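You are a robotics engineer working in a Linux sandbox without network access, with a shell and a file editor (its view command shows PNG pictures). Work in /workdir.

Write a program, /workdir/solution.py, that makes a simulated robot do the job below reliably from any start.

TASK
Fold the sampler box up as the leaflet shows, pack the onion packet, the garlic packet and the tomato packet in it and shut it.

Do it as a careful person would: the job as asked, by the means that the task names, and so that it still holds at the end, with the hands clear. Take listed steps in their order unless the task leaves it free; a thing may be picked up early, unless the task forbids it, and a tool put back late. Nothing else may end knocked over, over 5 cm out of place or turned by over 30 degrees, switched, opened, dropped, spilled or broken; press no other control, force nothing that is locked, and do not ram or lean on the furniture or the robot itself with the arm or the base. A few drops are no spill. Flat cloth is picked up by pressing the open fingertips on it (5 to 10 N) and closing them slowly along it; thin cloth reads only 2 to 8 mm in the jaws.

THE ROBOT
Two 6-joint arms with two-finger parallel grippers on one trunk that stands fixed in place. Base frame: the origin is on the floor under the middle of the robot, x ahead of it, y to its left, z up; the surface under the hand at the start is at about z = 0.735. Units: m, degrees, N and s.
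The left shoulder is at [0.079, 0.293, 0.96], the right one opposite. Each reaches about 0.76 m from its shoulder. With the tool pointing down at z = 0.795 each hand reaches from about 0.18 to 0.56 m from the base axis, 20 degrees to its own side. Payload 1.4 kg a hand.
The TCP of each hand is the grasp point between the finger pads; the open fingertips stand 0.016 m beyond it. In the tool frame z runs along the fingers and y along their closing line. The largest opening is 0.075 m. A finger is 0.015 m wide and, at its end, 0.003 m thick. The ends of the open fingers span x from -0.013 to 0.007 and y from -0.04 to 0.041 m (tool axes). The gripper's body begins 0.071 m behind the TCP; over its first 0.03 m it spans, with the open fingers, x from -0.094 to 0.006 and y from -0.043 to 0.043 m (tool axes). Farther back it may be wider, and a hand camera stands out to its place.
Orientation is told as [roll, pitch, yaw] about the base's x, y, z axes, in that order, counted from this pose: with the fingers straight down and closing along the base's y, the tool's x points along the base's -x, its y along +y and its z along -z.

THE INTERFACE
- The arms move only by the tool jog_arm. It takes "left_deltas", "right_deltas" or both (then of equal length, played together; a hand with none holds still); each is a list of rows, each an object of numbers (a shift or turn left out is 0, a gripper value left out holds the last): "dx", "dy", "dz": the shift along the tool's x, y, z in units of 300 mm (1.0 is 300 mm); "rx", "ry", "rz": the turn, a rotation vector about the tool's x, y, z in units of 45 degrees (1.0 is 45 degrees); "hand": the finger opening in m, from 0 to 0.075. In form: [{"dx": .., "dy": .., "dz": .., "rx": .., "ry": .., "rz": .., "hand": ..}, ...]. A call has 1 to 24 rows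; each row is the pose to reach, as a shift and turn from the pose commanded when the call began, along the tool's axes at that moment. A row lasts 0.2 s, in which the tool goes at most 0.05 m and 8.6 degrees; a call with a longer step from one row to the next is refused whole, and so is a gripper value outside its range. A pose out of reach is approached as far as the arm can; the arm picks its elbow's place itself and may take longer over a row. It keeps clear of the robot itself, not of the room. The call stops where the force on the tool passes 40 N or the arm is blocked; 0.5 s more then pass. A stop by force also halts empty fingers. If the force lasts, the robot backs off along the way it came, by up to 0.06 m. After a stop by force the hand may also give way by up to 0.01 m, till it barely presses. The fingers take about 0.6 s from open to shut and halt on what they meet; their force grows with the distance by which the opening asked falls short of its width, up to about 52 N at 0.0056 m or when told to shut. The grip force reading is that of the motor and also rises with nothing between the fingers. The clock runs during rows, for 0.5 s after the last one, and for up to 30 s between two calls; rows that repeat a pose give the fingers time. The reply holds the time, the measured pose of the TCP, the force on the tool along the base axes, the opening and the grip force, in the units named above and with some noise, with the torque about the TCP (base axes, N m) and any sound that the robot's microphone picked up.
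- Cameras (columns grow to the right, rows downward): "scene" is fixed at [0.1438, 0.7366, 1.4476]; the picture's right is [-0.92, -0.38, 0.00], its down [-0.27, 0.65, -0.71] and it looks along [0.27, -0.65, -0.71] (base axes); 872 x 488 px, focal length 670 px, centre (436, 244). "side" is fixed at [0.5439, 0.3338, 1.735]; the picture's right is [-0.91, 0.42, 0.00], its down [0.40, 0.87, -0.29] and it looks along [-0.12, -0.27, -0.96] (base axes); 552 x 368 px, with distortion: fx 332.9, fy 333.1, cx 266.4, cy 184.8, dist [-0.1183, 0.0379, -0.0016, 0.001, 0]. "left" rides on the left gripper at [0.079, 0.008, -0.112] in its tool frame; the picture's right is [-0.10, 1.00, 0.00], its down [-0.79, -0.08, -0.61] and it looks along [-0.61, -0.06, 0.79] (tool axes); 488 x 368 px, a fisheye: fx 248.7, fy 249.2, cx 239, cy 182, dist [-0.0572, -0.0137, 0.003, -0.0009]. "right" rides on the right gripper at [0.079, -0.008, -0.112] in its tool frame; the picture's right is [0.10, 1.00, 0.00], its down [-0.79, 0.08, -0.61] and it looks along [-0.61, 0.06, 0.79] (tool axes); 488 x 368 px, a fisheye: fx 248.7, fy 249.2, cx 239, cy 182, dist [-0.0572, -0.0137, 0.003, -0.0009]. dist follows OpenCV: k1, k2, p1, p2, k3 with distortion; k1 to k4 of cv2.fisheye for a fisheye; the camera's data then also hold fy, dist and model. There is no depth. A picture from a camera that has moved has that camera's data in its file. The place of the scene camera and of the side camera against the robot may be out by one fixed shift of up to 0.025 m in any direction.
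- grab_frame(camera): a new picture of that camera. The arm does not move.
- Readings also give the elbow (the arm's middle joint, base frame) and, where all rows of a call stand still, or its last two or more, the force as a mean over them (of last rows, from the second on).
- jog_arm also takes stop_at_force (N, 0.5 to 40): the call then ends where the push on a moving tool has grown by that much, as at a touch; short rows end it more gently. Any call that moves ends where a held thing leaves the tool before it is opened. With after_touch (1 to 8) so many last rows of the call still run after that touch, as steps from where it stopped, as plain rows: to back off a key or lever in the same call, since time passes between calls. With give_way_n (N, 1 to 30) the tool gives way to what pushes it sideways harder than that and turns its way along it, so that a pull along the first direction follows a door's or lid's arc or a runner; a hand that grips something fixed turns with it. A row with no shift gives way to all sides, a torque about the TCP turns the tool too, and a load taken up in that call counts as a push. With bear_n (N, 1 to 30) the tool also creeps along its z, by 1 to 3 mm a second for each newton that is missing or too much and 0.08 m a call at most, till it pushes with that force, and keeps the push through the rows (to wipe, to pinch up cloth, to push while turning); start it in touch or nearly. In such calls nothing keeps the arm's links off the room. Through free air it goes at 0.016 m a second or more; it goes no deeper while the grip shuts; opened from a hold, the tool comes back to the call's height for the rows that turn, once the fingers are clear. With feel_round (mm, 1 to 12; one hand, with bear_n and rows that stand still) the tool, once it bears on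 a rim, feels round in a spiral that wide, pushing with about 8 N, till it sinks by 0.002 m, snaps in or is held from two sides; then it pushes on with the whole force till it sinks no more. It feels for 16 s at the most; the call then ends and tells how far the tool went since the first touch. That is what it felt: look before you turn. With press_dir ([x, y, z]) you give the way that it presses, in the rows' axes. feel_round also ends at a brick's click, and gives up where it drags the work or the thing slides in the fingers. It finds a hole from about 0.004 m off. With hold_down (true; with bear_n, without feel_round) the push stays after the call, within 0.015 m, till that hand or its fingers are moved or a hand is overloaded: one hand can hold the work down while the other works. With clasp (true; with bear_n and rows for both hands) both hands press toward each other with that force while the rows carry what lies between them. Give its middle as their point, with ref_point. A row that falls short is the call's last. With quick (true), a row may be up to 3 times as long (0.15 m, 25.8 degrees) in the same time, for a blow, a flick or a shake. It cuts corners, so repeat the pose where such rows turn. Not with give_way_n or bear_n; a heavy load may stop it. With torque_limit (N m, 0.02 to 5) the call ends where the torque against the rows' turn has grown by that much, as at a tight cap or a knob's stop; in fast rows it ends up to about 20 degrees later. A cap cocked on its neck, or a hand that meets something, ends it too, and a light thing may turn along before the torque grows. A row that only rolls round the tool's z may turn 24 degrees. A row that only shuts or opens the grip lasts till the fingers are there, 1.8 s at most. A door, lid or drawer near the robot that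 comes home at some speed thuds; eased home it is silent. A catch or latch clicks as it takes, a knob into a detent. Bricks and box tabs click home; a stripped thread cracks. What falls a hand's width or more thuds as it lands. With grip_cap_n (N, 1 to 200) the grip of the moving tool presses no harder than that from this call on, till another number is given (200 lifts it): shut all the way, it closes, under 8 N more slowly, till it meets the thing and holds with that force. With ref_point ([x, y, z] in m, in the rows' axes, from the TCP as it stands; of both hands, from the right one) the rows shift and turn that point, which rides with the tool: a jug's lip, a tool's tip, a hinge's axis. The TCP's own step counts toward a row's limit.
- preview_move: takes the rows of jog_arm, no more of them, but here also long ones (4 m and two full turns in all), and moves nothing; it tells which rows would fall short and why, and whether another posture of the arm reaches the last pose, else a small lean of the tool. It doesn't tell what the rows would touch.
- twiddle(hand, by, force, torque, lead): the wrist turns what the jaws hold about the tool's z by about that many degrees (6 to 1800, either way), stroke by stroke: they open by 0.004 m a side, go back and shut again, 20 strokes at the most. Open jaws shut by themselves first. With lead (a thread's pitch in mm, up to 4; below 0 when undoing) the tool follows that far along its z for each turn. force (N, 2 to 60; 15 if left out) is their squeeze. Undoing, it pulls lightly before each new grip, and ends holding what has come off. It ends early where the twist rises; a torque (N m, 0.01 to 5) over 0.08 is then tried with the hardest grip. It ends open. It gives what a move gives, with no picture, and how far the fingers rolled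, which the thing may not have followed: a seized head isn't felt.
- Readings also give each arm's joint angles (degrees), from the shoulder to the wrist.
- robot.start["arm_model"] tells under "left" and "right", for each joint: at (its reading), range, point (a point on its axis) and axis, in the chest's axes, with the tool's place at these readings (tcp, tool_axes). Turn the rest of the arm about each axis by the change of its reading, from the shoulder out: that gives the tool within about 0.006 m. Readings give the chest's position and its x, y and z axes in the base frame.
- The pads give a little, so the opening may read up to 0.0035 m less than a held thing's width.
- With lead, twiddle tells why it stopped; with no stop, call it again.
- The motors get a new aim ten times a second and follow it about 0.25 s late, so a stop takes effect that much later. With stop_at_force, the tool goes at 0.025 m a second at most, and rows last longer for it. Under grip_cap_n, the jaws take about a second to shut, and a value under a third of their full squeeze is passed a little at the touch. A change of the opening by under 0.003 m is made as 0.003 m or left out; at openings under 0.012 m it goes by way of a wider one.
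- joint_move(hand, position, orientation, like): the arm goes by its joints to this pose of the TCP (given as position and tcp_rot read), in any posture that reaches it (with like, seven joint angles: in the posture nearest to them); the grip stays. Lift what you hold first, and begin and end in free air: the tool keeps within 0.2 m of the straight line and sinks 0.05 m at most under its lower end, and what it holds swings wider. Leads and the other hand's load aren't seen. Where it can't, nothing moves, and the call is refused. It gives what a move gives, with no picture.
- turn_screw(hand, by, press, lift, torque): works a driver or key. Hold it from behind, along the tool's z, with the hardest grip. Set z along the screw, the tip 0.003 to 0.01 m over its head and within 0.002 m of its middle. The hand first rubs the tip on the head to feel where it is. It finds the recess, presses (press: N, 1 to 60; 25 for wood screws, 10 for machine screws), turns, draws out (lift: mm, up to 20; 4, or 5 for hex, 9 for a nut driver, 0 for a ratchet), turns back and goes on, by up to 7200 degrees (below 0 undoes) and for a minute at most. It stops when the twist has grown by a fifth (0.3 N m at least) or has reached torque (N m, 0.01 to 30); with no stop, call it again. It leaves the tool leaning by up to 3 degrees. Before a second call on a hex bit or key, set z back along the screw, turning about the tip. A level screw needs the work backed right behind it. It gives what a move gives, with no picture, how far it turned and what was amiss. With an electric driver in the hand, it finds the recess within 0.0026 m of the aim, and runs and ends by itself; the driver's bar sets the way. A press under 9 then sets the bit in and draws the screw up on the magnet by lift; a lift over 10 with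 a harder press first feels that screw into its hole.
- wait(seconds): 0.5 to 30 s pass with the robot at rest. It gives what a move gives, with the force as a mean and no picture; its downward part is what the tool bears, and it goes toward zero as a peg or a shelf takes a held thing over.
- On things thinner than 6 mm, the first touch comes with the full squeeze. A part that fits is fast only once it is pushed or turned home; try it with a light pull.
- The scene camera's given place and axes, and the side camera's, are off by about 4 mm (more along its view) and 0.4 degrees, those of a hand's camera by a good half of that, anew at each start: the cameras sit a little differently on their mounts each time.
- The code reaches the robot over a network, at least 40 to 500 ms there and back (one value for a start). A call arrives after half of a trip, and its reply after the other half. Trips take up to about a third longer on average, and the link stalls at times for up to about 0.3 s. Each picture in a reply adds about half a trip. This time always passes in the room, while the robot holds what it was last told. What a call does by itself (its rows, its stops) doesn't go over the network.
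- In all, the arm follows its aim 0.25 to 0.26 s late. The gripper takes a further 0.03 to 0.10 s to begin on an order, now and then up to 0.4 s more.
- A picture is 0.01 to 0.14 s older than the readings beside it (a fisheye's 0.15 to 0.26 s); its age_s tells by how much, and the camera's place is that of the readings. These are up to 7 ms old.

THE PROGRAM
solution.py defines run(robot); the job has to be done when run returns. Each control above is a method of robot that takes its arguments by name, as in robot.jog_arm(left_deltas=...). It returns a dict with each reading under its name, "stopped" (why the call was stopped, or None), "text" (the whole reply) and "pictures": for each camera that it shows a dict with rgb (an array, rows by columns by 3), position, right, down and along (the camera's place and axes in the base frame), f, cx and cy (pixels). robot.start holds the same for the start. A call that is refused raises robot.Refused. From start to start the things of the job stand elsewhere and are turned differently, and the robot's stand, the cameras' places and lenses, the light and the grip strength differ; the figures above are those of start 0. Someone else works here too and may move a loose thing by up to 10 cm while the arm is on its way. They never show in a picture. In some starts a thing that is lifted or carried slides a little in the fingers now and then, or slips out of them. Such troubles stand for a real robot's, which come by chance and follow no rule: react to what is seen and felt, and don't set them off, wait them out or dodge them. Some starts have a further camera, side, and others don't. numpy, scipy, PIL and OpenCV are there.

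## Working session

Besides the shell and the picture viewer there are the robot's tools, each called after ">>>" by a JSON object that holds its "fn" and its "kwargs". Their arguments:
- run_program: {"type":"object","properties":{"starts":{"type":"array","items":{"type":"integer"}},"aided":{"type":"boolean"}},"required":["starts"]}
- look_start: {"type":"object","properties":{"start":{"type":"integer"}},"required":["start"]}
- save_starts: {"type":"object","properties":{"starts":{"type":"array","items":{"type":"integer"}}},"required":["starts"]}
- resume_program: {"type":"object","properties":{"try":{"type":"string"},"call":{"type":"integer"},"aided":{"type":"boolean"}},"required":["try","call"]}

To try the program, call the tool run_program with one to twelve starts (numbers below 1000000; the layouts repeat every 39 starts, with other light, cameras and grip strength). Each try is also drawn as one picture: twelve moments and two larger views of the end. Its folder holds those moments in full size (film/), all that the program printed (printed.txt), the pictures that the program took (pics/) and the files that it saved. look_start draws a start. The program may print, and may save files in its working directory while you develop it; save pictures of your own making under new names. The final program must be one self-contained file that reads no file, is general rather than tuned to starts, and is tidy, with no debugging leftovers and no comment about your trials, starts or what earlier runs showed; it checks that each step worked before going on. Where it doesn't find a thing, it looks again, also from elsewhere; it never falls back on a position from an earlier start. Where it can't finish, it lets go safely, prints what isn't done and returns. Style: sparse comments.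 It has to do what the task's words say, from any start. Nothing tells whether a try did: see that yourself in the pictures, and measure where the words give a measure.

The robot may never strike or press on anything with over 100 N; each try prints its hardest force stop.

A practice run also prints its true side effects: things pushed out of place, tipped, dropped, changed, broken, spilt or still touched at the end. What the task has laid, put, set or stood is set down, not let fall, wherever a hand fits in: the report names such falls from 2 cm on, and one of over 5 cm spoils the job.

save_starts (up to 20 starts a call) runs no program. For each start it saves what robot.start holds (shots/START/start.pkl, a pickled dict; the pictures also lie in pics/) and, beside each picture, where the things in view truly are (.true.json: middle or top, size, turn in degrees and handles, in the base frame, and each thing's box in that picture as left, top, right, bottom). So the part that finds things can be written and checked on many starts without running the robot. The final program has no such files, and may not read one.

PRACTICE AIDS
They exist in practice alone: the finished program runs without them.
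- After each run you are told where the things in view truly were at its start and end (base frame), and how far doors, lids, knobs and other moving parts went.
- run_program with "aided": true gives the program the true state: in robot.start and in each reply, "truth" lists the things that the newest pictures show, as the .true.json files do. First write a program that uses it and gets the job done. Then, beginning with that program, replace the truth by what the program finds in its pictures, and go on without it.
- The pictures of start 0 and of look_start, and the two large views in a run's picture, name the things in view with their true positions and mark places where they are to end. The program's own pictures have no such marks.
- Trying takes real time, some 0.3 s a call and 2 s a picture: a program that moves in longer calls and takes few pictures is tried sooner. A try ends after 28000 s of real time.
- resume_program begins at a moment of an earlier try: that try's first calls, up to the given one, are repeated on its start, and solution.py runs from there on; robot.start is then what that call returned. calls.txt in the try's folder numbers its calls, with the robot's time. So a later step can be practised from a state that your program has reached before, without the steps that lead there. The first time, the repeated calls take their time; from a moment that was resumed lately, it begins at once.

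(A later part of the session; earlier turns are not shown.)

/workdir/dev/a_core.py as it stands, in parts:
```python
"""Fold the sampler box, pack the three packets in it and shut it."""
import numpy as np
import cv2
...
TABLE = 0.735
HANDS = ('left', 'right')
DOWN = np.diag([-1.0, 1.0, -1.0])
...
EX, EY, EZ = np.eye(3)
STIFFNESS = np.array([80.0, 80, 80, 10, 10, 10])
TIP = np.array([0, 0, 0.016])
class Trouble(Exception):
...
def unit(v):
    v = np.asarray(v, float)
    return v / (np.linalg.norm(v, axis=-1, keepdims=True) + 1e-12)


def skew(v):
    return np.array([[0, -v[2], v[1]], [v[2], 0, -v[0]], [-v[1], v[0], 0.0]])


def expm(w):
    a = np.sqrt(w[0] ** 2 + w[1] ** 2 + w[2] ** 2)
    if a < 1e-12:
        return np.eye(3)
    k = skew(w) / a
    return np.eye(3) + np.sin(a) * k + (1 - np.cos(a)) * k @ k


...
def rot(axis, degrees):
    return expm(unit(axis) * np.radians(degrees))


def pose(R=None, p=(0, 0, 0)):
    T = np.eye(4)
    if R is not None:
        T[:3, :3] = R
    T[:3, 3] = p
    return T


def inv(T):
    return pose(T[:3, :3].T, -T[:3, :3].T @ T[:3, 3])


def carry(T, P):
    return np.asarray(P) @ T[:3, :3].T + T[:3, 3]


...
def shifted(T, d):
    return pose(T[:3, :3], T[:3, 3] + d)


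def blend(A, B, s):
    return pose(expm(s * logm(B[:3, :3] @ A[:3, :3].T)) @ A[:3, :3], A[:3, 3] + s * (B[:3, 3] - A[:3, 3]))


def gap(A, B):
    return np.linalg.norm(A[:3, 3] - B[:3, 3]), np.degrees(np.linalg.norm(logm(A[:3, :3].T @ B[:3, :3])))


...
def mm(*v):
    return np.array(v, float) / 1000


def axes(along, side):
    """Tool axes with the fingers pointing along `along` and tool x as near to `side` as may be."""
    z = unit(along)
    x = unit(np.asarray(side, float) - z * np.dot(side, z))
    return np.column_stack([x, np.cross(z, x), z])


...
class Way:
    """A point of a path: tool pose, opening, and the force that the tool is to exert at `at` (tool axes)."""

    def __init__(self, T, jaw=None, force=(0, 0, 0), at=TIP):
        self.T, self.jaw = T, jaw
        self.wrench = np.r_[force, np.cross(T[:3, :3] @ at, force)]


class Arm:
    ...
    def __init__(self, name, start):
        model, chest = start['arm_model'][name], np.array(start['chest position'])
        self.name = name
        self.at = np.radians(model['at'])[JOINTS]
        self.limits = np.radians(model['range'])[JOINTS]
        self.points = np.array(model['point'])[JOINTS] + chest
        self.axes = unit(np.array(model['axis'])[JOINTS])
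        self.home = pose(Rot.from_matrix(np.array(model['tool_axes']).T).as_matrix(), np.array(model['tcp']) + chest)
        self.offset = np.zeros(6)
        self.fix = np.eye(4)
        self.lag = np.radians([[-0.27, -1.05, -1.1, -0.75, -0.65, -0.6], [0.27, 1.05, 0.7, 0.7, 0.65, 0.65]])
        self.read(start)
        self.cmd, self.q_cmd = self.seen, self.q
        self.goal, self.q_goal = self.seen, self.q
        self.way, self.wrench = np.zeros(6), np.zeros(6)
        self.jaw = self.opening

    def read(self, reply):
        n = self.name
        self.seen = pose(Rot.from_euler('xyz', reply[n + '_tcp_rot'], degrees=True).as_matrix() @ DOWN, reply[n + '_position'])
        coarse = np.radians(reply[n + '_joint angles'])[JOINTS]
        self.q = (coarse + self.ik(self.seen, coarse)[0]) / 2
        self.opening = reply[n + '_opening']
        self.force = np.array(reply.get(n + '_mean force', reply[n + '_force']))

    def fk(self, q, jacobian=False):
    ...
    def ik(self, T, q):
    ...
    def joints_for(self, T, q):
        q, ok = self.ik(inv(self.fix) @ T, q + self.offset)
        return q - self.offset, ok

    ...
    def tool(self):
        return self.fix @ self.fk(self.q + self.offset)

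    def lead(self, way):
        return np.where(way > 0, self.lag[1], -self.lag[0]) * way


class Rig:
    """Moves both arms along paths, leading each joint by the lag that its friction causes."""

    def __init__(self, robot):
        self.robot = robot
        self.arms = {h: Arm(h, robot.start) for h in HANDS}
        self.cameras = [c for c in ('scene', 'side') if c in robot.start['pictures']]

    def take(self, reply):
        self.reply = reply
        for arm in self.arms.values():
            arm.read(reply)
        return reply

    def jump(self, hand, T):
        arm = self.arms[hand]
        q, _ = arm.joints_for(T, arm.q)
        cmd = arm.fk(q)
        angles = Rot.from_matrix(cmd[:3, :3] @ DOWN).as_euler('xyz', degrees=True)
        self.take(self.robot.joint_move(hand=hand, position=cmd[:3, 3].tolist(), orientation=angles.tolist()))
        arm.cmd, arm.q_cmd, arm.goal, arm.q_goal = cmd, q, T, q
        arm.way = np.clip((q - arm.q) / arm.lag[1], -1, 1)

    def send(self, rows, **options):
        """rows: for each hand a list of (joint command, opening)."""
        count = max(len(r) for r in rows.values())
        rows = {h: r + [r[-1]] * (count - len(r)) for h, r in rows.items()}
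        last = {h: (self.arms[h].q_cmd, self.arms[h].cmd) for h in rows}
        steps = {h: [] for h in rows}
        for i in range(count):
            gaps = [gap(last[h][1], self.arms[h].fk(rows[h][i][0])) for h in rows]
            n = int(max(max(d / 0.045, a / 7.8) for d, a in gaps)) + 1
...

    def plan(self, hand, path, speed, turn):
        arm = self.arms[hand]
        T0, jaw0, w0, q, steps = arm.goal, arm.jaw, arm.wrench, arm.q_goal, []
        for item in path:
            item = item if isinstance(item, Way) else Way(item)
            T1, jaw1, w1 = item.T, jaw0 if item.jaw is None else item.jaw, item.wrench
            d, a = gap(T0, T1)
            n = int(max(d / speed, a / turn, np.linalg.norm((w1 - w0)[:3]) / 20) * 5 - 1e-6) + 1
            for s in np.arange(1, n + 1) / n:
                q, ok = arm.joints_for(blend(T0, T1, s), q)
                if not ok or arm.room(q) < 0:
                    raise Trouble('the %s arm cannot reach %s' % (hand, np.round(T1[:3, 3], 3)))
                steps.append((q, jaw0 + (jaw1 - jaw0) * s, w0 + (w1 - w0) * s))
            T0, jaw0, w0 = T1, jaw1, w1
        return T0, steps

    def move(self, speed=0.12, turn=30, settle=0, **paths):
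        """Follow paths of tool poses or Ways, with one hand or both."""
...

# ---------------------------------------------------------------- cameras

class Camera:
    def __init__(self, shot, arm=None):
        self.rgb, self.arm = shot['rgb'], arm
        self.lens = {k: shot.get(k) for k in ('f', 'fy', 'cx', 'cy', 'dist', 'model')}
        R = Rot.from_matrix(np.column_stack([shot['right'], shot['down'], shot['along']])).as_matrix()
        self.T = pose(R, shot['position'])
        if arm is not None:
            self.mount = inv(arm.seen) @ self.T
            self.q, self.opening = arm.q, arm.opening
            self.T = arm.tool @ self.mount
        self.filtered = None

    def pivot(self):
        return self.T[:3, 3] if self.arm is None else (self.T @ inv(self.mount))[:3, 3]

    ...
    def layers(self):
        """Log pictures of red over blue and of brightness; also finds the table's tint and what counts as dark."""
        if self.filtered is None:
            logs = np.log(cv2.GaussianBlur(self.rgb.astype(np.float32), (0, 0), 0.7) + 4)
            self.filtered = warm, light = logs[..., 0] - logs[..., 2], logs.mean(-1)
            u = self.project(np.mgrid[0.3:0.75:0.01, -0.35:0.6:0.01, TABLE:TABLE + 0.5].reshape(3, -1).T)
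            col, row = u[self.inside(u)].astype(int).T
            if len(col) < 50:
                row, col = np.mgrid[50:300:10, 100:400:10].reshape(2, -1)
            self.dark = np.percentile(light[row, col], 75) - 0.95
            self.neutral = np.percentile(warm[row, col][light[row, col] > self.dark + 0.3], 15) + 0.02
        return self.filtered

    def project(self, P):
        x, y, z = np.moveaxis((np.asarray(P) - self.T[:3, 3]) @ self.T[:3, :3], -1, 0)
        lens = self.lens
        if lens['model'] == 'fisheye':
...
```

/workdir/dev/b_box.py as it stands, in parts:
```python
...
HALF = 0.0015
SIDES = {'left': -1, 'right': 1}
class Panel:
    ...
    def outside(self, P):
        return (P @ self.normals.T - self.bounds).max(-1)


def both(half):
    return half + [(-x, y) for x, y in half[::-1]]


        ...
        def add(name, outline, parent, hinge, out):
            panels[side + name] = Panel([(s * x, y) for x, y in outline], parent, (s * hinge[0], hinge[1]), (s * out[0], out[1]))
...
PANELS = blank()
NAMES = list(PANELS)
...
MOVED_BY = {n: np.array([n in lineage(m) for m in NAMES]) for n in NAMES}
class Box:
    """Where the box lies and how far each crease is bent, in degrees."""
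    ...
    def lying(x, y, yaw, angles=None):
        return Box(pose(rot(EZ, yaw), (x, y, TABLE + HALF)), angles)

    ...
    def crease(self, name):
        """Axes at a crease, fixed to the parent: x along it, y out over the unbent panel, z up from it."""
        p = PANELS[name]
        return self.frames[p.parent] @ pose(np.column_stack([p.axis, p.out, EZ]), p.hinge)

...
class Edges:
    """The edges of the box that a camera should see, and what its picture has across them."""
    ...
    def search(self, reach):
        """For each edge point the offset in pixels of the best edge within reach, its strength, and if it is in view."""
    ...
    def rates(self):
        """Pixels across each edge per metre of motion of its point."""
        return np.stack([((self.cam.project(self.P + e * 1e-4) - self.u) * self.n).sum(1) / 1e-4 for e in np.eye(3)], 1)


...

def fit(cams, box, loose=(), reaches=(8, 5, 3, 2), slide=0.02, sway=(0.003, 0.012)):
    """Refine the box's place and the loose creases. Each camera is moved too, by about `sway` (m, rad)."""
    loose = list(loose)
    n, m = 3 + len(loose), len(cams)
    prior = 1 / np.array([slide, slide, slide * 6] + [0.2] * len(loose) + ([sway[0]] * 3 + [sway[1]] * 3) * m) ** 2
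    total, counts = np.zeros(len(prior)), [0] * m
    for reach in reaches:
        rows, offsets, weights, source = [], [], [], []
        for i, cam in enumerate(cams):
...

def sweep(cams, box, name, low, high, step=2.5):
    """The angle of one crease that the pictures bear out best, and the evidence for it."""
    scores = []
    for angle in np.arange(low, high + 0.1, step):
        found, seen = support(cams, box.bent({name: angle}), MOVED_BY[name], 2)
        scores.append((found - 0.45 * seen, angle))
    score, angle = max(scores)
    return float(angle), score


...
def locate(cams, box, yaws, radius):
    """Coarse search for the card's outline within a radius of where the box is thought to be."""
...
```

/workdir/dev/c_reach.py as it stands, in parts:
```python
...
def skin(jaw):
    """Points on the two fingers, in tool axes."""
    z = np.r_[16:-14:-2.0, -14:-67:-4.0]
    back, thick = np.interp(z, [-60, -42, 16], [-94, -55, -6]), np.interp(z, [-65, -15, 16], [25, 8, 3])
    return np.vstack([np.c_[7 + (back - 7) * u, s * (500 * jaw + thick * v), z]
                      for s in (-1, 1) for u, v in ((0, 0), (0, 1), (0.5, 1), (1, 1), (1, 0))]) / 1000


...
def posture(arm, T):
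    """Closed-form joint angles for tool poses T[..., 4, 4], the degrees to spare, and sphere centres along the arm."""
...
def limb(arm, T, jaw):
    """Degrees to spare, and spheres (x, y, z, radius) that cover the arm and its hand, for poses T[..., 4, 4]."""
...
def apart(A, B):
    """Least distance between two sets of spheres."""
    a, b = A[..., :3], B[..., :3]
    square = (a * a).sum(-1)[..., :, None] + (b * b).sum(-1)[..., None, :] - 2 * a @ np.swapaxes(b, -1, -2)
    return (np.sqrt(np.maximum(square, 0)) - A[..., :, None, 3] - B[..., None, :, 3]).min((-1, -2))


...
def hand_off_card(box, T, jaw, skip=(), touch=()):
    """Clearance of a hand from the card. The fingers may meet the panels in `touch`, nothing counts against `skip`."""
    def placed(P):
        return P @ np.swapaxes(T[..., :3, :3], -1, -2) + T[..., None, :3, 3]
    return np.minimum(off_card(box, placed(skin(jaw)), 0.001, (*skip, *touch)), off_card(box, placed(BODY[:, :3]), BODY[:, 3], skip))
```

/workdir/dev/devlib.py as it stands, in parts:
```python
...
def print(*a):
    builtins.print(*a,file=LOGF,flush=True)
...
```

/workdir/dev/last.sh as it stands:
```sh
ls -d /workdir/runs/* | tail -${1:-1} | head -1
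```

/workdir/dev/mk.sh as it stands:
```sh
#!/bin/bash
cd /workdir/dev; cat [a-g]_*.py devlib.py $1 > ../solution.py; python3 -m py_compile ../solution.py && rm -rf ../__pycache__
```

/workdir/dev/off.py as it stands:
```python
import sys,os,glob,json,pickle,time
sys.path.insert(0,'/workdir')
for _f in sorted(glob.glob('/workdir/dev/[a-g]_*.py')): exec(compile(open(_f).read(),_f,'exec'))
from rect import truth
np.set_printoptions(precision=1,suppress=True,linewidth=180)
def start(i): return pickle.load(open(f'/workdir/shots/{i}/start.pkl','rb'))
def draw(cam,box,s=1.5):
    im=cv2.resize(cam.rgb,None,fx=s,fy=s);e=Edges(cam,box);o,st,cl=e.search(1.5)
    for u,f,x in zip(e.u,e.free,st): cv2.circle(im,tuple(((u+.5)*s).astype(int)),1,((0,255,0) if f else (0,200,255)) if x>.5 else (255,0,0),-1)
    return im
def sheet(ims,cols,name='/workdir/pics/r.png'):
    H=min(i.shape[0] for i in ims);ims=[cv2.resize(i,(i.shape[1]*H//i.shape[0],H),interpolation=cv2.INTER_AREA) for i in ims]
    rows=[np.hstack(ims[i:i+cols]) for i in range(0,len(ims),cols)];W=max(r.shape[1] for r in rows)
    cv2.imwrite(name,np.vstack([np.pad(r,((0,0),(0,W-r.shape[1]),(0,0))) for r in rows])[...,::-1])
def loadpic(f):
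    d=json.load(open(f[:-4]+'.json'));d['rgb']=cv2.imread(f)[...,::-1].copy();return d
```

View /workdir/pics/r.png

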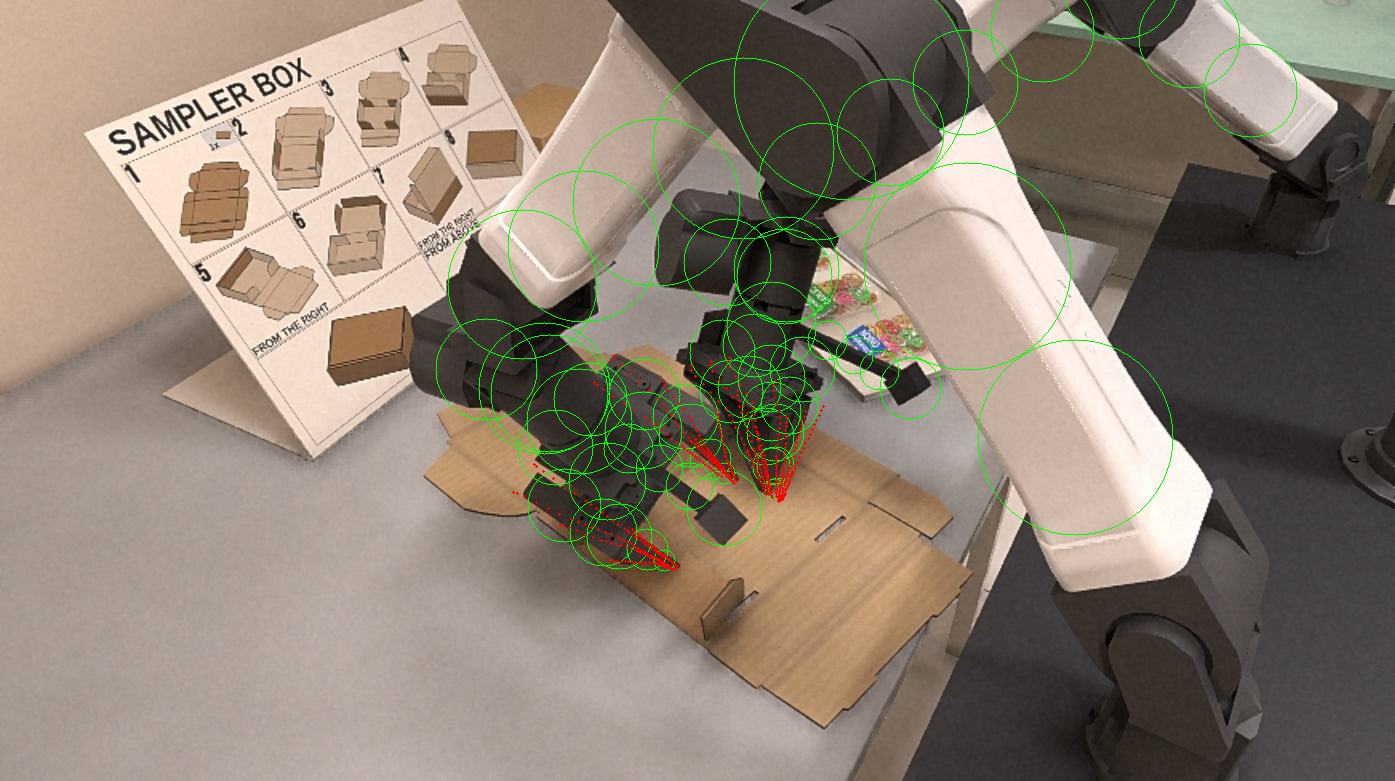

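```bash
cd /workdir/dev; python3 - <<'E'
s=open('a_core.py').read()
s=s.replace('''    """A point of a path: tool pose, opening, and the force that the tool is to exert at `at` (tool axes)."""

    def __init__(self, T, jaw=None, force=(0, 0, 0), at=TIP):
        self.T, self.jaw = T, jaw
        self.wrench = np.r_[force, np.cross(T[:3, :3] @ at, force)]
''','''    """A point of a path: tool pose, opening, the force that the fingertips are to exert, the box as it will be."""

    def __init__(self, T, jaw=0.0, force=(0, 0, 0), box=None):
        self.T, self.jaw, self.force, self.box = T, jaw, np.array(force, float), box
        self.wrench = np.r_[force, np.cross(T[:3, :3] @ TIP, force)]
''')
s=s.replace("        self.offset = np.zeros(6)\n        self.fix = np.eye(4)\n","        self.offset, self.seat = np.zeros(6), np.eye(4)\n")
s=s.replace("        self.goal, self.q_goal = self.seen, self.q\n","        self.q_goal = self.q\n")
s=s.replace("self.ik(inv(self.fix) @ T, q + self.offset)","self.ik(T, q + self.offset)")
s=s.replace('''        return self.fix @ self.fk(self.q + self.offset)
''','''        return self.fk(self.q + self.offset)

    @property
    def goal(self):
        return self.fk(self.q_goal + self.offset)
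''')
a=s.index("    def jump(");b=s.index("    def send(")
s=s[:a]+'''    def jump(self, hand, T):
        """An absolute move, after which the commanded pose is known again."""
        arm = self.arms[hand]
        q, _ = arm.joints_for(T, arm.q)
        cmd = arm.fk(q)
        angles = Rot.from_matrix(cmd[:3, :3] @ DOWN).as_euler('xyz', degrees=True)
        self.take(self.robot.joint_move(hand=hand, position=cmd[:3, 3].tolist(), orientation=angles.tolist()))
        arm.cmd, arm.q_cmd, arm.q_goal, arm.wrench = cmd, q, q, np.zeros(6)
        arm.way = np.clip((q - arm.q) / arm.lag[1], -1, 1)

'''+s[b:]
a=s.index("    def plan(");b=s.index("# ---------------------------------------------------------------- cameras")
s=s[:a]+'''    def move(self, speed=0.12, turn=35, **paths):
        """Follow equally long lists of Ways, with one hand or both."""
        last = {h: Way(self.arms[h].goal, self.arms[h].jaw, self.arms[h].wrench[:3]) for h in paths}
        q, steps = {h: self.arms[h].q_goal for h in paths}, {h: [] for h in paths}
        for ways in zip(*paths.values()):
            ways, seconds = dict(zip(paths, ways)), 0.1
            for h, way in ways.items():
                d, a = gap(last[h].T, way.T)
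                seconds = max(seconds, d / speed, a / turn, np.linalg.norm(way.force - last[h].force) / 20,
                              abs(way.jaw - last[h].jaw) / 0.08)
            n = int(seconds * 5 + 0.99)
            for h, way in ways.items():
                arm, old = self.arms[h], last[h]
                for s in np.arange(1, n + 1) / n:
                    q[h], ok = arm.joints_for(blend(old.T, way.T, s), q[h])
                    if not ok or arm.room(q[h]) < 0:
                        raise Trouble('the %s arm cannot reach %s' % (h, np.round(way.T[:3, 3], 3)))
                    steps[h].append((q[h], old.jaw + (way.jaw - old.jaw) * s, old.wrench + (way.wrench - old.wrench) * s))
            last = ways
        self.follow(steps)

    def follow(self, steps):
        """steps: for each hand a list of (joint angles, opening, wrench to exert)."""
        rows = {}
        for h in steps:
            arm, rows[h] = self.arms[h], []
            for q, jaw, wrench in steps[h]:
                arm.way = np.clip(arm.way + (q - arm.q_goal) / np.radians(0.12), -1, 1)
                rows[h].append((q + arm.lead(arm.way) + arm.sag(q, wrench), jaw))
                arm.q_goal, arm.wrench = q, wrench
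            rows[h].append(rows[h][-1])
        stopped = self.send(rows)
        if stopped:
            raise Trouble('stopped: %s' % stopped)

    def grip(self, hand, opening, **options):
        self.send({hand: [(self.arms[hand].q_cmd, opening)] * 2}, **options)

    def rest(self, seconds):
        self.take(self.robot.wait(seconds=seconds))

    def picture(self, camera):
        cam = Camera(self.robot.grab_frame(camera=camera)['pictures'][camera], self.arms.get(camera))
        cam.T = self.places.get(camera, cam.T)
        cam.links = np.vstack([limb(arm, arm.tool, 0)[1][:7] for arm in self.arms.values() if arm is not cam.arm])
        return cam


'''+s[b:]
s=s.replace('''        return np.where(way > 0, self.lag[1], -self.lag[0]) * way
''','''        return np.where(way > 0, self.lag[1], -self.lag[0]) * way

    def sag(self, q, wrench):
        return self.fk(q, True)[1].T @ wrench / STIFFNESS if wrench.any() else 0
''')
s=s.replace("if c in robot.start['pictures']]\n","if c in robot.start['pictures']]\n        self.places = {}\n")
s=s.replace('''            self.mount = inv(arm.seen) @ self.T
            self.q, self.opening = arm.q, arm.opening
            self.T = arm.tool @ self.mount
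        self.filtered = None
''','''            self.mount = arm.seat @ inv(arm.seen) @ self.T
            self.q, self.T = arm.q, arm.tool @ self.mount
        self.filtered, self.links = None, []
''')
s=s.replace('''light[row, col] > self.dark + 0.3], 15) + 0.02
''','''light[row, col] > self.dark + 0.3], 15) + 0.02
            for *centre, radius in self.links:
                depth = (centre - self.T[:3, 3]) @ self.T[:3, 2]
                if depth > 0.1:
                    cv2.circle(light, tuple(map(int, self.project(centre))), int(1.1 * self.lens['f'] * radius / depth), 0, -1)
''')
open('a_core.py','w').write(s)
s=open('b_box.py').read()
a=s.index("def fit(");b=s.index("def sweep(")
s=s[:a]+'''def fit(cams, box, loose=(), reaches=(8, 5, 3, 2), sway=(0.002, 0.007), arms=(), slide=0.02):
    """Refine the box's place and its loose creases, and the joint offsets and camera seats of `arms`.
    Each hand camera may also be out by about `sway` (m, rad). Gives the box and the edge points that agree."""
    n = 3 + len(loose)
    spread = [slide, slide, slide * 6] + [0.2] * len(loose)
    for cam in cams:
        spread += np.repeat((0.015, 0.007) if cam.arm is None and arms else sway, 3).tolist()
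    spread += ([0.03] * 6 + [0.002] * 3 + [0.004] * 3) * len(arms)
    prior, total, agree = 1 / np.array(spread) ** 2, np.zeros(len(spread)), np.zeros(len(NAMES))
    twists, first = np.zeros((len(cams), 6, len(prior))), n + 6 * len(cams)
    for i, cam in enumerate(cams):
        twists[i, :, n + 6 * i:n + 6 * i + 6] = np.eye(6)
        if cam.arm in arms:
            (T, J), k = cam.arm.fk(cam.q + cam.arm.offset, True), first + 12 * arms.index(cam.arm)
            R = T[:3, :3]
            twists[i, :, k:k + 12] = np.c_[J, np.block([[R, R @ skew(cam.mount[:3, 3])], [0 * R, R]])]
    for reach in reaches:
        rows, offsets, weights, owners = [], [], [], []
        for cam, twist in zip(cams, twists):
            edges = Edges(cam, box)
            if not len(edges.u):
                continue
            offset, strength, _ = edges.search(reach)
            g = edges.rates()
            A = -np.c_[g, np.cross(edges.P - cam.pivot(), g)] @ twist
            A[:, :2], A[:, 2] = g[:, :2], (g * np.cross(EZ, edges.P - box.T[:3, 3])).sum(1)
            for k, name in enumerate(loose):
                C = box.crease(name)
                A[:, 3 + k] = (g * np.cross(C[:3, 0], edges.P - C[:3, 3])).sum(1) * MOVED_BY[name][edges.owner]
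            rows.append(A)
            offsets.append(offset)
            weights.append((strength > 0.5) * np.where(edges.free, 1, 0.25))
            owners.append(edges.owner)
        if not rows:
            break
        A, y, w0, owner = np.vstack(rows), np.concatenate(offsets), np.concatenate(weights), np.concatenate(owners)
        w = w0
        for scale in np.geomspace(reach, max(0.7, reach / 5), 6):
            x = np.linalg.solve(A.T @ (A * w[:, None]) + np.diag(prior), A.T @ (w * y) - prior * total)
            w = w0 / (1 + ((y - A @ x) / scale) ** 2) ** 2
        total += x
        agree = np.bincount(owner[w > 0.3 * w0 + 1e-9], minlength=len(NAMES))
        angles = {**box.angles, **{name: box.angles[name] + np.degrees(x[3 + k]) for k, name in enumerate(loose)}}
        box = Box.lying(*(box.place + [x[0], x[1], np.degrees(x[2])]), angles)
        for cam, twist in zip(cams, twists):
            d, p = twist @ x, cam.pivot()
            cam.T = pose(expm(d[3:]), p + d[:3] - expm(d[3:]) @ p) @ cam.T
    for i, arm in enumerate(arms):
        d = total[first + 12 * i:first + 12 * i + 12]
        p = next(cam.mount[:3, 3] for cam in cams if cam.arm is arm)
        arm.offset, arm.seat = arm.offset + d[:6], pose(expm(d[9:]), p + d[6:9] - expm(d[9:]) @ p) @ arm.seat
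    return box, agree


'''+s[b:]
open('b_box.py','w').write(s)
E
cat > d_moves.py <<'E'


# ---------------------------------------------------------------- strokes

def leaning(frame, yaw, out=0, side=0):
    """Tool axes for fingers that point down a frame's z, with the hand leaning toward its y and its x."""
    turn = np.radians(yaw)
    return frame[:3, :3] @ axes([-np.tan(np.radians(side)), -np.tan(np.radians(out)), -1], [np.cos(turn), np.sin(turn), 0])


def tipped(R, point, local=TIP):
    return pose(R, point - R @ local)


def standing(R, point, jaw=0.0):
    """Tool pose with the fingertips over a point and the lowest of them at its height."""
    T = tipped(R, point)
    return shifted(T, EZ * (point[2] - carry(T, skin(jaw))[:, 2].min()))


def against(box, name, R, aim, jaw=0.0, local=TIP):
    """Tool pose with the fingertip near `aim` and the fingers just touching a panel's outer face."""
    F, T = box.frames[name], tipped(R, aim, local)
    P = carry(inv(F) @ T, skin(jaw))
    over = PANELS[name].outside(P) < 0.001
    return shifted(T, -F[:3, 2] * (HALF + (P[over, 2].max() if over.any() else 0)))


def radial(C, angle):
    """Along a panel bent by that angle at crease C, and the way that it moves."""
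    c, s = np.cos(np.radians(angle)), np.sin(np.radians(angle))
    return C[:3, :3] @ [0, c, s], C[:3, :3] @ [0, -s, c]


def pry(box, name, R, spot, depth, lift, press, upto=40):
    """Press on a lying panel's edge toward its crease, and lift it by friction."""
    C, now = box.crease(name), max(box.angles[name], 0.0)
    root, S = carry(C, [spot, 0, 0]), (skin(0) @ R.T)
    low = S[S[:, 2] < S[:, 2].min() + 0.003]
    lead = R.T @ (np.r_[low[(low @ C[:3, 1]).argmin(), :2], low[:, 2].min() + HALF])

    def way(angle, beyond, force, sink=0.0):
        e, m = radial(C, angle)
        T = tipped(R, root + e * (depth + beyond), lead)
        T[2, 3] = max(T[2, 3] - sink, tipped(R, root, lead)[2, 3])
        return Way(T, 0, -e * force[0] + m * force[1], box.bent({name: angle}))
    sink = min(now / 3000, 0.006)
    ways = [way(now, 0.010, (0, -1.5), sink), way(now, 0, (0, -1.5), sink), way(now, 0, (press, -1.5), sink)]
    return ways + [way(a, 0, (press * min(1, 1.7 - a / 35), lift), sink) for a in np.linspace(now + 3, max(upto, now + 10), 5)]


def swing(box, name, R, spot, angles, radii, forces):
    """Push a panel round its crease."""
    C, ways = box.crease(name), []
    for angle, radius, force in zip(angles, radii, forces):
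        e, m = radial(C, angle)
        bent = box.bent({name: angle})
        ways.append(Way(against(bent, name, R, carry(C, [spot, 0, 0]) + e * radius), 0, m * force, bent))
    return ways


def raise_panel(box, name, R, spot, top, press=10):
    depth, moment = PANELS[name].depth, 0.11
    angles = np.linspace(55, top, 10)
    radii = depth * np.interp(angles, [45, 80], [1, 0.72])
    ways = pry(box, name, R, spot, depth, 3, press)
    return ways + swing(box, name, R, spot, angles, radii, moment * np.interp(angles, [55, 160], [0.8, 1.1]) / radii)


def turn_ear(box, name, R, top):
    C = box.crease(name)
    angles = np.linspace(box.angles[name] - 16, top, 13)
    ways = swing(box, name, R, -0.002 * np.sign(C[2, 0]), angles, [0.038] * 13, np.interp(angles, [0, 30, 150], [0, 0.6, 1.0]))
    ways[0].box, ways[0].force = box, np.zeros(3)
    return ways
E
cat > e_job.py <<'E'


# ---------------------------------------------------------------- the job

def other(hand):
    return HANDS[1 - HANDS.index(hand)]


def facing(arm, point):
    """Axes over a point with y toward the arm's foot and z up."""
    y = unit(np.r_[arm.points[0, :2] - point[:2], 0])
    return pose(np.column_stack([np.cross(y, EZ), y, EZ]), point)


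class Crew:
    """Both hands at the table: where things are, and how the arms get about between them."""

    def __init__(self, robot):
        self.rig = Rig(robot)
        self.arms = self.rig.arms
        self.box = None
        self.parks = {h: pose(rot(EZ, s * 5) @ DOWN, (0.3, s * 0.33, TABLE + 0.24)) for h, s in zip(HANDS, (1, -1))}

    def room_for(self, hand, T, jaw, box=None):
        """Clearance of a hand in free air, from the table's things and from the card."""
        low = (limb(self.arms[hand], T, jaw)[1][..., 9:, :] @ [0, 0, 1, -1]).min(-1) - TABLE - 0.03
        return low if self.box is None else np.minimum(low, hand_off_card(box or self.box, T, jaw) - 0.008)

    def travel(self, speed=0.25, **goals):
        """Bring hands to Ways in free air, round each other and over the card."""
        stations, jaws = [], []
        for h, arm in self.arms.items():
            way = goals.get(h) or Way(arm.goal, arm.jaw)
            via = [shifted(T, 0.09 * EZ) for T in (arm.goal, way.T)] + [self.parks[h]]
            q, spare, _ = posture(arm, np.array(via))
            end, ok = arm.joints_for(way.T, posture(arm, way.T)[0])
            if not ok or arm.room(end) < 0:
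                raise Trouble('the %s arm cannot reach %s' % (h, np.round(way.T[:3, 3], 3)))
            stations.append([arm.q_goal, end] + [v - arm.offset for v in q[spare > 0]])
            jaws.append(max(arm.jaw, way.jaw))
        legs = {}

        def leg(k, i, j):
            if (k, i, j) not in legs:
                arm = self.arms[HANDS[k]]
                T = np.array([arm.fk(q + arm.offset) for q in np.linspace(stations[k][i], stations[k][j], 14)])
                room = self.room_for(HANDS[k], T, jaws[k])
                legs[k, i, j] = limb(arm, T, jaws[k])[1], room.min() >= min(0, room[0], room[-1]) - 0.002
            return legs[k, i, j]
        queue, done = [(0, [(0, 0)])], set()
        while queue:
            cost, route = heapq.heappop(queue)
            if route[-1] in done:
                continue
            if len(route) > 1:
                (A, free_a), (B, free_b) = (leg(k, route[-2][k], route[-1][k]) for k in (0, 1))
                between = apart(A, B)
                if not (free_a and free_b and between.min() >= min(0.03, between[0], between[-1]) - 0.003):
                    continue
            if route[-1] == (1, 1):
                break
            done.add(route[-1])
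            for node in np.ndindex(len(stations[0]), len(stations[1])):
                length = [np.abs(stations[k][node[k]] - stations[k][route[-1][k]]).max() for k in (0, 1)]
                heapq.heappush(queue, (cost + 0.1 + max(length) + 0.2 * sum(length), route + [node]))
        else:
            raise Trouble('no clear way for the arms')
        steps = {h: [] for h in HANDS}
        for a, b in zip(route, route[1:]):
            span = max(np.abs((stations[k][b[k]] - stations[k][a[k]]) * [0.5, 0.5, 0.4, 0.3, 0.3, 0.3]).max() for k in (0, 1))
            s = np.linspace(0, 1, int(span / speed * 7) + 3)[1:]
            for k, h in enumerate(HANDS):
                jaw = goals[h].jaw if h in goals else self.arms[h].jaw
                steps[h] += [(stations[k][a[k]] + (stations[k][b[k]] - stations[k][a[k]]) * u, jaw, np.zeros(6))
                             for u in s + 0.6 * s * (1 - s) * (2 * s - 1)]
        self.rig.follow(steps)

    def viewpoint(self, hand, point, roll=0, height=0.17, lean=(0, 0), avoid=None):
        """A pose in easy reach from which a hand's camera has the point well in its picture."""
        arm = self.arms[hand]
        frame = facing(arm, point)
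        options = []
        for back in np.arange(0, 0.4, 0.02):
            for out in (0, 12, 24):
                R = leaning(frame, 90 + roll, lean[0] + out, lean[1])
                T = pose(R, point + height * EZ + (back - 0.04) * frame[:3, 1])
                options.append((back + out / 300, T))
        T = np.array([T for _, T in options])
        spare, spheres = limb(arm, T, 0.075)
        score = np.minimum(spare, 12) / 20 - [c for c, _ in options] + 10 * np.minimum(self.room_for(hand, T, 0.075), 0)
        if avoid is not None:
            score += 20 * np.minimum(apart(spheres, avoid) - 0.05, 0)
        return Way(T[score.argmax()], 0.075)

    def survey(self):
        """Find the blank, and take from views of it how the arms and cameras truly stand."""
        rig = self.rig
        for h, arm in self.arms.items():
            rig.jump(h, shifted(arm.tool, 0.01 * EZ))
        near = [rig.picture(h) for h in HANDS]
        self.travel(**{h: Way(self.parks[h], 0.075) for h in HANDS})
        cams = [rig.picture(c) for c in rig.cameras]
        box, score = locate(near + cams, Box.lying(0.4, 0.1, 0), range(-180, 180, 6), 0.6)
        self.box = box
        middle = carry(box.T, mm(0, 50, 0))
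        for h in HANDS:
            for roll, height, lean in ((0, 0.2, (0, 0)), (70, 0.13, (5, 15)), (-70, 0.13, (5, -15)), (0, 0.11, (20, 0))):
                park = self.parks[other(h)]
                view = self.viewpoint(h, middle, roll, height, lean, limb(self.arms[other(h)], park, 0.075)[1])
                self.travel(**{h: view, other(h): Way(park, 0.075)})
                cams.append(rig.picture(h))
        box, _ = fit(cams, box, reaches=(24, 16, 10, 6, 4, 3, 2, 2), sway=(0.0015, 0.005), arms=list(self.arms.values()))
        rig.places = {c: cam.T for c, cam in zip(rig.cameras, cams)}
        self.box = box
        return cams

    def look(self, loose=(), hands=HANDS):
        cams = [self.rig.picture(c) for c in (*hands, 'scene')]
        self.box, agree = fit(cams, self.box, loose, reaches=(16, 10, 6, 4, 3, 2))
        return cams

    def holds(self, hand, box, panel, spots):
        """Poses in which a hand can press the card down at one of the spots, with their costs."""
        poses, costs = [], []
        for cost, spot in spots:
            point = carry(box.frames[panel], mm(*spot, 1.5))
            frame = facing(self.arms[hand], point)
            for roll in (0, -45, 45, -90, 90):
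                for out in (-12, 5, 20, 35):
                    for side in (0, -25, 25):
                        poses.append(standing(leaning(frame, 90 + roll, out, side), point))
                        costs.append(cost + (np.hypot(out, side) / 75) ** 2 + abs(roll) / 2000)
        return np.array(poses), np.array(costs)

    def choose(self, strokes, box, panel, spots, touch, hands=HANDS):
        """The stroke, the hand for it and the other hand's pose on the card that leave most room."""
        best = (-np.inf,)
        for hand in hands:
            arm, helper = self.arms[hand], self.arms[other(hand)]
            H, costs = self.holds(other(hand), box, panel, spots)
            spare, spheres = limb(helper, H, 0)
            spare = np.minimum(spare, posture(helper, H + pose(np.zeros((3, 3)), 0.05 * EZ) - pose(np.zeros((3, 3))))[1] + 5)
            keep = spare > 4
            H, spheres, worth = H[keep], spheres[keep], -costs[keep] - np.maximum(1 - spare[keep] / 20, 0) ** 2
            for way in strokes[0][1][::4] + strokes[0][1][-1:]:
                clear = hand_off_card(way.box, H, 0, touch=[panel])
                worth = np.where(clear < 0.006, -np.inf, worth - np.maximum(1 - clear / 0.025, 0) ** 2 / 3)
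            keep = np.argsort(-worth)[:min(150, np.isfinite(worth).sum())]
            if not len(keep):
                continue
            H, spheres, worth = H[keep], spheres[keep], worth[keep]
            ranked = []
            for cost, ways in strokes:
                spare = posture(arm, np.array([w.T for w in ways] + [shifted(ways[0].T, 0.06 * EZ)]))[1].min()
                if spare > 4:
                    ranked.append((-cost - max(1 - spare / 25, 0) ** 2, ways))
            for value, ways in sorted(ranked, key=lambda r: -r[0]):
                if value + worth[0] < best[0]:
                    break
                clear = min(hand_off_card(w.box, w.T, w.jaw, touch=touch) for w in ways[::2])
                if clear < 0.002:
                    continue
                between = 1
                for w in ways[:1] + ways[2::3] + ways[-1:]:
                    between = np.minimum(between, apart(limb(arm, shifted(w.T, w.force * 0.003), w.jaw)[1], spheres))
                total = np.where(between > 0.012, worth - np.maximum(1 - between / 0.06, 0) ** 2, -np.inf)
                total += value - max(1 - clear / 0.012, 0) ** 2
                if total.max() > best[0]:
                    best = (total.max(), hand, ways, H[total.argmax()])
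        return best
E
sed -i 's/^import numpy as np/import heapq\n\nimport numpy as np/' a_core.py
cat > t3.py <<'E'
from off import *
class Fake:
    def __init__(s,i): s.start=start(i)
crew=Crew(Fake(4))
def raise_strokes(box,name,spots,top):
    C=box.crease(name);out=[]
    for yaw in (0,180,-90,-45,-135):
        for o in ((0,12) if yaw in (0,180) else (0,)):
            for side in (0,-25,25):
                for spot in spots:
                    out.append(((side/75)**2+abs(spot)*2+(0 if yaw in (0,180) else .1),raise_panel(box,name,leaning(C,yaw,o,side),spot,top)))
    return out
def ear_strokes(box,name):
    out=[]
    for yaw in range(0,360,45):
        for o,side in ((0,0),(20,0),(-20,0),(0,20),(0,-20),(15,15),(-15,15),(15,-15),(-15,-15)):
            out.append(((np.hypot(o,side)/75)**2,turn_ear(box,name,leaning(box.T,yaw,o,side),150)))
    return out
if __name__=='__main__':
  grid=lambda xs,ys:[(0,(x,y)) for x in xs for y in ys]
  for place in ((.35,.1),(.35,.2),(.45,.15)):
    print(place)
    for yaw in (-135,-90,-45,0,45):
        b=Box.lying(*place,yaw);r=[];t=time.time()
        def go(st,b,panel,spots,touch):
            x=crew.choose(st,b,panel,spots,touch);r.append('%s%.1f'%(x[1][0].upper(),-x[0]) if len(x)>1 else '----')
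        for side,s in SIDES.items():
            n=side+' side';go(raise_strokes(b,n,(0,-.035,.035),136),b,'floor',grid((-s*60,-s*20),(-35,0,35)),[n]);b=b.bent({n:80})
        for n in NAMES:
            if 'ear' in n: go(ear_strokes(b,n),b,'floor',grid((-60,0,60),(-40,40)),[n]);b=b.bent({n:88})
        b=b.bent({'front wall':90,'wall top':90,'inner wall':90})
        for side,s in SIDES.items():
            n=side+' lid wing';go(raise_strokes(b,n,(0,),155),b,'lid',grid((-s*65,-s*25),(160,190,220)),[n]);b=b.bent({n:90})
        n='lid flap';go(raise_strokes(b,n,(0,-.04,.04),165),b,'lid',grid((-45,0,45),(125,150)),[n])
        print(yaw,*r,round(time.time()-t))
E
python3 t3.py
```

```text
(0.35, 0.1)
-135 L0.1 R0.1 L0.2 L0.3 R0.3 R0.2 L0.5 R0.2 R0.4 17
-90 L0.0 R0.1 L0.3 L0.1 R0.2 R0.3 L0.3 R0.3 ---- 16
-45 L0.1 R0.2 L0.2 L0.1 R0.3 L0.4 L0.8 ---- L0.8 16
0 R0.2 L0.4 R0.2 L0.2 R0.3 L0.3 R0.8 L0.2 L0.5 16
45 R0.0 L0.1 R0.2 R0.2 L0.4 L0.2 R0.2 L0.2 L0.4 17
(0.35, 0.2)
-135 L0.1 R0.1 L0.3 L0.4 R0.4 R0.1 L0.3 R0.2 R0.3 15
-90 L0.1 R0.1 L0.5 L0.3 R0.2 R0.6 L0.4 ---- ---- 14
-45 L0.1 R0.2 L0.4 L0.2 R0.3 L0.3 ---- ---- ---- 14
0 R0.2 L0.3 R0.2 L0.2 R0.6 L0.4 ---- ---- ---- 14
45 R0.0 L0.2 R0.1 R0.2 L0.5 L0.4 R0.7 L0.3 L0.4 14
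(0.45, 0.15)
-135 L0.2 R0.1 L0.3 L0.8 R0.3 R0.1 ---- R0.5 R1.4 12
-90 L0.1 R0.1 L0.4 L0.2 R0.3 L1.1 ---- ---- ---- 11
-45 L0.1 R0.3 L0.3 L0.2 R0.3 L1.2 ---- ---- ---- 11
0 R0.3 ---- R0.1 L0.2 L2.7 L0.5 ---- ---- ---- 13
45 R0.0 L0.3 R0.1 R0.2 L1.3 L0.4 R0.3 L0.4 L0.3 13
```

```bash
cd /workdir/dev; cat > devlib.py <<'E'


import pickle,builtins,time
SHORT={'left side':'LS','right side':'RS','left back ear':'LB','right back ear':'RB','left front ear':'LF','right front ear':'RF','front wall':'F','wall top':'T','inner wall':'I','back wall':'B','lid':'L','left lid wing':'LW','right lid wing':'RW','lid flap':'P'}
TRUTH={}
I=lambda v:','.join(str(int(round(x))) for x in v)
def tangles(): return {n:TRUTH['sampler box '+n]['now'] for n in SHORT if 'sampler box '+n in TRUTH}
def tbox():
    t=TRUTH['sampler box'];return Box.lying(*t['centre'][:2],t['yaw'],{**dict.fromkeys(SHORT,0.),**tangles()})
def astr(a): return ' '.join(f'{SHORT[k]}{round(v)}' for k,v in a.items() if abs(v)>=1)
def show(rig,tag,hands=HANDS):
    b=TRUTH.get('sampler box')
    print(tag,astr(tangles()),'|',b and I(list(np.array(b['centre'])*1000)+[b['yaw'],b['tilt']]),*['%s e%s'%(h[0].upper(),I((rig.arms[h].tool-rig.arms[h].goal)[:3,3]*1000)) for h in hands])
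LOG=[];CAMS=[]
_take=Rig.take
def take(self,reply):
    r=_take(self,reply)
    TRUTH.update({t['name']:t for t in reply.get('truth',[])})
    LOG.append(dict(r={k:v for k,v in reply.items() if k not in('pictures','text')},arms={h:dict(q=a.q,qc=a.q_cmd,qg=a.q_goal,way=a.way,w=a.wrench,tool=a.tool,goal=a.goal) for h,a in self.arms.items()}))
    return r
Rig.take=take
_picture=Rig.picture
def picture(self,camera):
    c=_picture(self,camera)
    CAMS.append(dict(name=camera,T=c.T.copy(),links=c.links,mount=getattr(c,'mount',None),truth=dict(TRUTH),t=self.reply['t']))
    return c
Rig.picture=picture
LOGF=open('log.txt','w')
def print(*a):
    builtins.print(*a,file=LOGF,flush=True)
def run(robot):
    import traceback
    np.set_printoptions(precision=1,suppress=True,linewidth=200)
    TRUTH.update({t['name']:t for t in robot.start.get('truth',[])})
    try: main(robot)
    except Exception: print(traceback.format_exc()[-900:])
    finally: pickle.dump((dict(robot.start,pictures=None),LOG,CAMS),open('log.pkl','wb'))
def raise_strokes(box,name,spots,top,yaws=(0,180,-90,-45,-135),outs=(0,12)):
    C=box.crease(name);out=[]
    for yaw in yaws:
        for o in (outs if yaw in (0,180) else (0,)):
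            for side in (0,-25,25):
                for spot in spots:
                    out.append(((side/75)**2+abs(spot)*2+(0 if yaw in (0,180) else .1),raise_panel(box,name,leaning(C,yaw,o,side),spot,top)))
    return out
def ear_strokes(box,name):
    out=[]
    for yaw in range(0,360,45):
        for o,side in ((0,0),(20,0),(-20,0),(0,20),(0,-20),(15,15),(-15,15),(15,-15),(-15,-15)):
            out.append(((np.hypot(o,side)/75)**2,turn_ear(box,name,leaning(box.T,yaw,o,side),150)))
    return out
grid=lambda xs,ys:[(0,(x,y)) for x in xs for y in ys]
def back_off(T,d): return shifted(T,d*unit(EZ-T[:3,2]))
def engage(crew,x,down):
    value,hand,ways,H=x;rig=crew.rig;o=other(hand)
    print('  ',hand,round(value,2),'z',I(ways[0].T[:3,2]@crew.box.T[:3,:3]*100),'x',I(ways[0].T[:3,0]@crew.box.T[:3,:3]*100),'hold',I(carry(inv(crew.box.T)@H,TIP)*1000))
    crew.travel(**{hand:Way(back_off(ways[0].T,.07)),o:Way(back_off(H,.08))})
    def go(ws,speed=.05):
        rig.move(speed,**{hand:ws,o:[Way(H,0,-w.force*[1,1,0]*.8-down*EZ) for w in ws]})
    rig.move(.1,**{hand:[Way(back_off(ways[0].T,.02))],o:[Way(back_off(H,.015))]})
    rig.move(.05,**{o:[Way(H),Way(H,0,-down*EZ)]})
    def leave():
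        T=rig.arms[hand].goal
        rig.move(.1,**{hand:[Way(T),Way(back_off(T,.03)),Way(back_off(T,.08))],o:[Way(H,0,-down*EZ),Way(H),Way(back_off(H,.09))]})
    return hand,ways,go,leave
E
cat > x3.py <<'E'
def main(robot):
    crew=Crew(robot);rig=crew.rig
    crew.survey();print('survey',(crew.box.place-tbox().place)*[1e3,1e3,1],[np.degrees(a.offset) for a in rig.arms.values()],rig.reply['t'])
    for side,s in SIDES.items():
        n=side+' side';b=crew.box
        st=raise_strokes(b,n,(0,-.035,.035),136,*(((0,180),(12,)) if s<0 else ((0,180),(0,))))
        hand,ways,go,leave=engage(crew,crew.choose(st,b,'floor',grid((-s*60,-s*20),(-35,0,35)),[n]),20)
        go(ways[:3]);show(rig,'in')
        go(ways[3:8],.04);show(rig,'40')
        if tangles()[n]>10:
            go(ways[8:13]);show(rig,'mid');go(ways[13:]);show(rig,'top');rig.rest(6);show(rig,'held')
            go([Way(w.T) for w in ways[:8:-2]])
        leave();show(rig,'left');crew.box=crew.box.bent(tangles());crew.look();print('look',(crew.box.place-tbox().place)*[1e3,1e3,1])
    for n in NAMES:
        if 'ear' not in n or crew.box.angles[PANELS[n].parent]<60: continue
        b=crew.box
        hand,ways,go,leave=engage(crew,crew.choose(ear_strokes(b,n),b,'floor',grid((-60,0,60),(-40,40)),[n]),8)
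        go(ways[:8]);show(rig,n+' mid',[hand]);go(ways[8:]);show(rig,'top',[hand]);rig.rest(6)
        go([Way(w.T) for w in ways[:4:-2]])
        leave();show(rig,'left',[]);crew.box=crew.box.bent(tangles());crew.look();print('look',(crew.box.place-tbox().place)*[1e3,1e3,1])
E
./mk.sh x3.py
```

```text
(no output)
```

>>> {"fn": "run_program", "kwargs": {"starts": [4], "aided": true}}

```text
start 4: the program ran to its end; ended at 82 s after 43 calls; force stops 0; side effects: none; picture: runs/012_start4/film.png
truly, at the start (base frame, m): sampler box middle [0.376, 0.166, 0.736], turned -103.0 degrees; onion packet middle [0.359, -0.12, 0.751], turned -35.0 degrees; sampler box inside top [0.378, 0.166, 0.738], turned -103.0 degrees; garlic packet middle [0.433, -0.167, 0.751], turned -32.0 degrees; tomato packet middle [0.508, -0.213, 0.751], turned -29.0 degrees; sampler box right front ear middle [0.257, 0.07, 0.736], turned to -0.0 degrees (shut 90.0, open 0.0); sampler box right side middle [0.349, 0.049, 0.736], turned to 0.0 degrees (shut 90.0, open 0.0); sampler box front wall middle [0.286, 0.187, 0.736], turned to -0.0 degrees (shut 90.0, open 0.0); packet tray middle [0.433, -0.167, 0.74], turned -122.0 degrees; sampler box wall top middle [0.259, 0.193, 0.736], turned to -0.0 degrees (shut 90.0, open 0.0); sampler box inner wall middle [0.234, 0.199, 0.736], turned to -0.0 degrees (shut 90.0, open 0.0); sampler box right back ear middle [0.439, 0.029, 0.736], turned to 0.0 degrees (shut 90.0, open 0.0); sampler box back wall middle [0.467, 0.146, 0.736], turned to -0.0 degrees (shut 90.0, open 0.0); sampler box left front ear middle [0.31, 0.304, 0.736], turned to -0.0 degrees (shut 90.0, open 0.0); sampler box left side middle [0.403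, 0.284, 0.736], turned to 0.0 degrees (shut 90.0, open 0.0); sampler box left back ear middle [0.493, 0.263, 0.736], turned to 0.0 degrees (shut 90.0, open 0.0)
truly, at the end (base frame, m): sampler box middle [0.376, 0.167, 0.736], turned -103.0 degrees; onion packet middle [0.359, -0.12, 0.751], turned -35.0 degrees; sampler box inside top [0.378, 0.166, 0.738], turned -103.0 degrees; garlic packet middle [0.433, -0.167, 0.751], turned -32.0 degrees; tomato packet middle [0.508, -0.213, 0.751], turned -29.0 degrees; sampler box right side middle [0.35, 0.049, 0.737], turned to 0.0 degrees (shut 90.0, open 0.0); sampler box left side middle [0.403, 0.284, 0.737], turned to 0.2 degrees (shut 90.0, open 0.0); sampler box right front ear middle [0.257, 0.07, 0.737], turned to 0.0 degrees (shut 90.0, open 0.0); sampler box left back ear middle [0.492, 0.263, 0.737], turned to 0.1 degrees (shut 90.0, open 0.0); sampler box back wall middle [0.467, 0.146, 0.737], turned to 0.0 degrees (shut 90.0, open 0.0); sampler box right back ear middle [0.44, 0.029, 0.737], turned to 0.1 degrees (shut 90.0, open 0.0); sampler box front wall middle [0.286, 0.187, 0.737], turned to 0.0 degrees (shut 90.0, open 0.0); sampler box left front ear middle [0.31, 0.305, 0.737], turned to -0.0 degrees (shut 90.0, open 0.0); sampler box wall top middle [0.259, 0.193, 0.737], turned to -0.0 degrees (shut 90.0, open 0.0); sampler box inner wall middle [0.234, 0.199, 0.737], turned to -0.0 degrees (shut 90.0, open 0.0); sampler box left lid wing middle [0.579, 0.233, 0.737], turned to 0.0 degrees (shut 90.0, open 0.0)
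truly, parts that move: sampler box right front ear turns from 90 (shut) to 0 (open) degrees: -0 at the start, -0 to -0 on the way, 0 at the end; sampler box right side turns from 90 (shut) to 0 (open) degrees: 0 at the start, 0 to 0.3 on the way, 0 at the end; sampler box front wall turns from 90 (shut) to 0 (open) degrees: -0 at the start, -0 to -0 on the way, 0 at the end; sampler box wall top turns from 90 (shut) to 0 (open) degrees: -0 at the start, -0 to -0 on the way, -0 at the end; sampler box inner wall turns from 90 (shut) to 0 (open) degrees: -0 at the start, -0 to -0 on the way, -0 at the end; sampler box right back ear turns from 90 (shut) to 0 (open) degrees: 0 at the start, 0 to 0.1 on the way, 0.1 at the end; sampler box back wall turns from 90 (shut) to 0 (open) degrees: -0 at the start, -0 to 0.1 on the way, 0 at the end; sampler box left front ear turns from 90 (shut) to 0 (open) degrees: -0 at the start, -0 to -0 on the way, -0 at the end
```

```bash
cd /workdir; cat $(dev/last.sh)/log.txt
```

```text
survey [ 5.4 -0.5  0.1] [array([ 0.6,  0. ,  0.1, -1.3,  1.6,  1.7]), array([-0.5,  0.8, -0.5,  0.5,  0.6, -0.7])] 46.9
   left -0.05 z 21,0,-98 x 0,-100,0 hold 60,0,2
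in  | 376,166,736,-103,0 L e-3,-4,-1 R e-5,1,-4
40  | 376,166,736,-103,0 L e-16,-30,-2 R e-5,0,-4
left  | 376,166,736,-103,0 L e-1,-3,-1 R e0,-1,-1
look [3.3 0.5 0.1]
   right -0.21 z 0,42,-91 x 0,-91,-42 hold -60,0,3
in  | 376,167,736,-103,0 L e1,-3,-4 R e-1,6,2
40  | 376,167,736,-103,0 L e2,-2,-4 R e14,52,23
left  | 376,167,736,-103,0 L e2,0,-2 R e2,0,-2
look [ 3.1 -1.   0. ]
```

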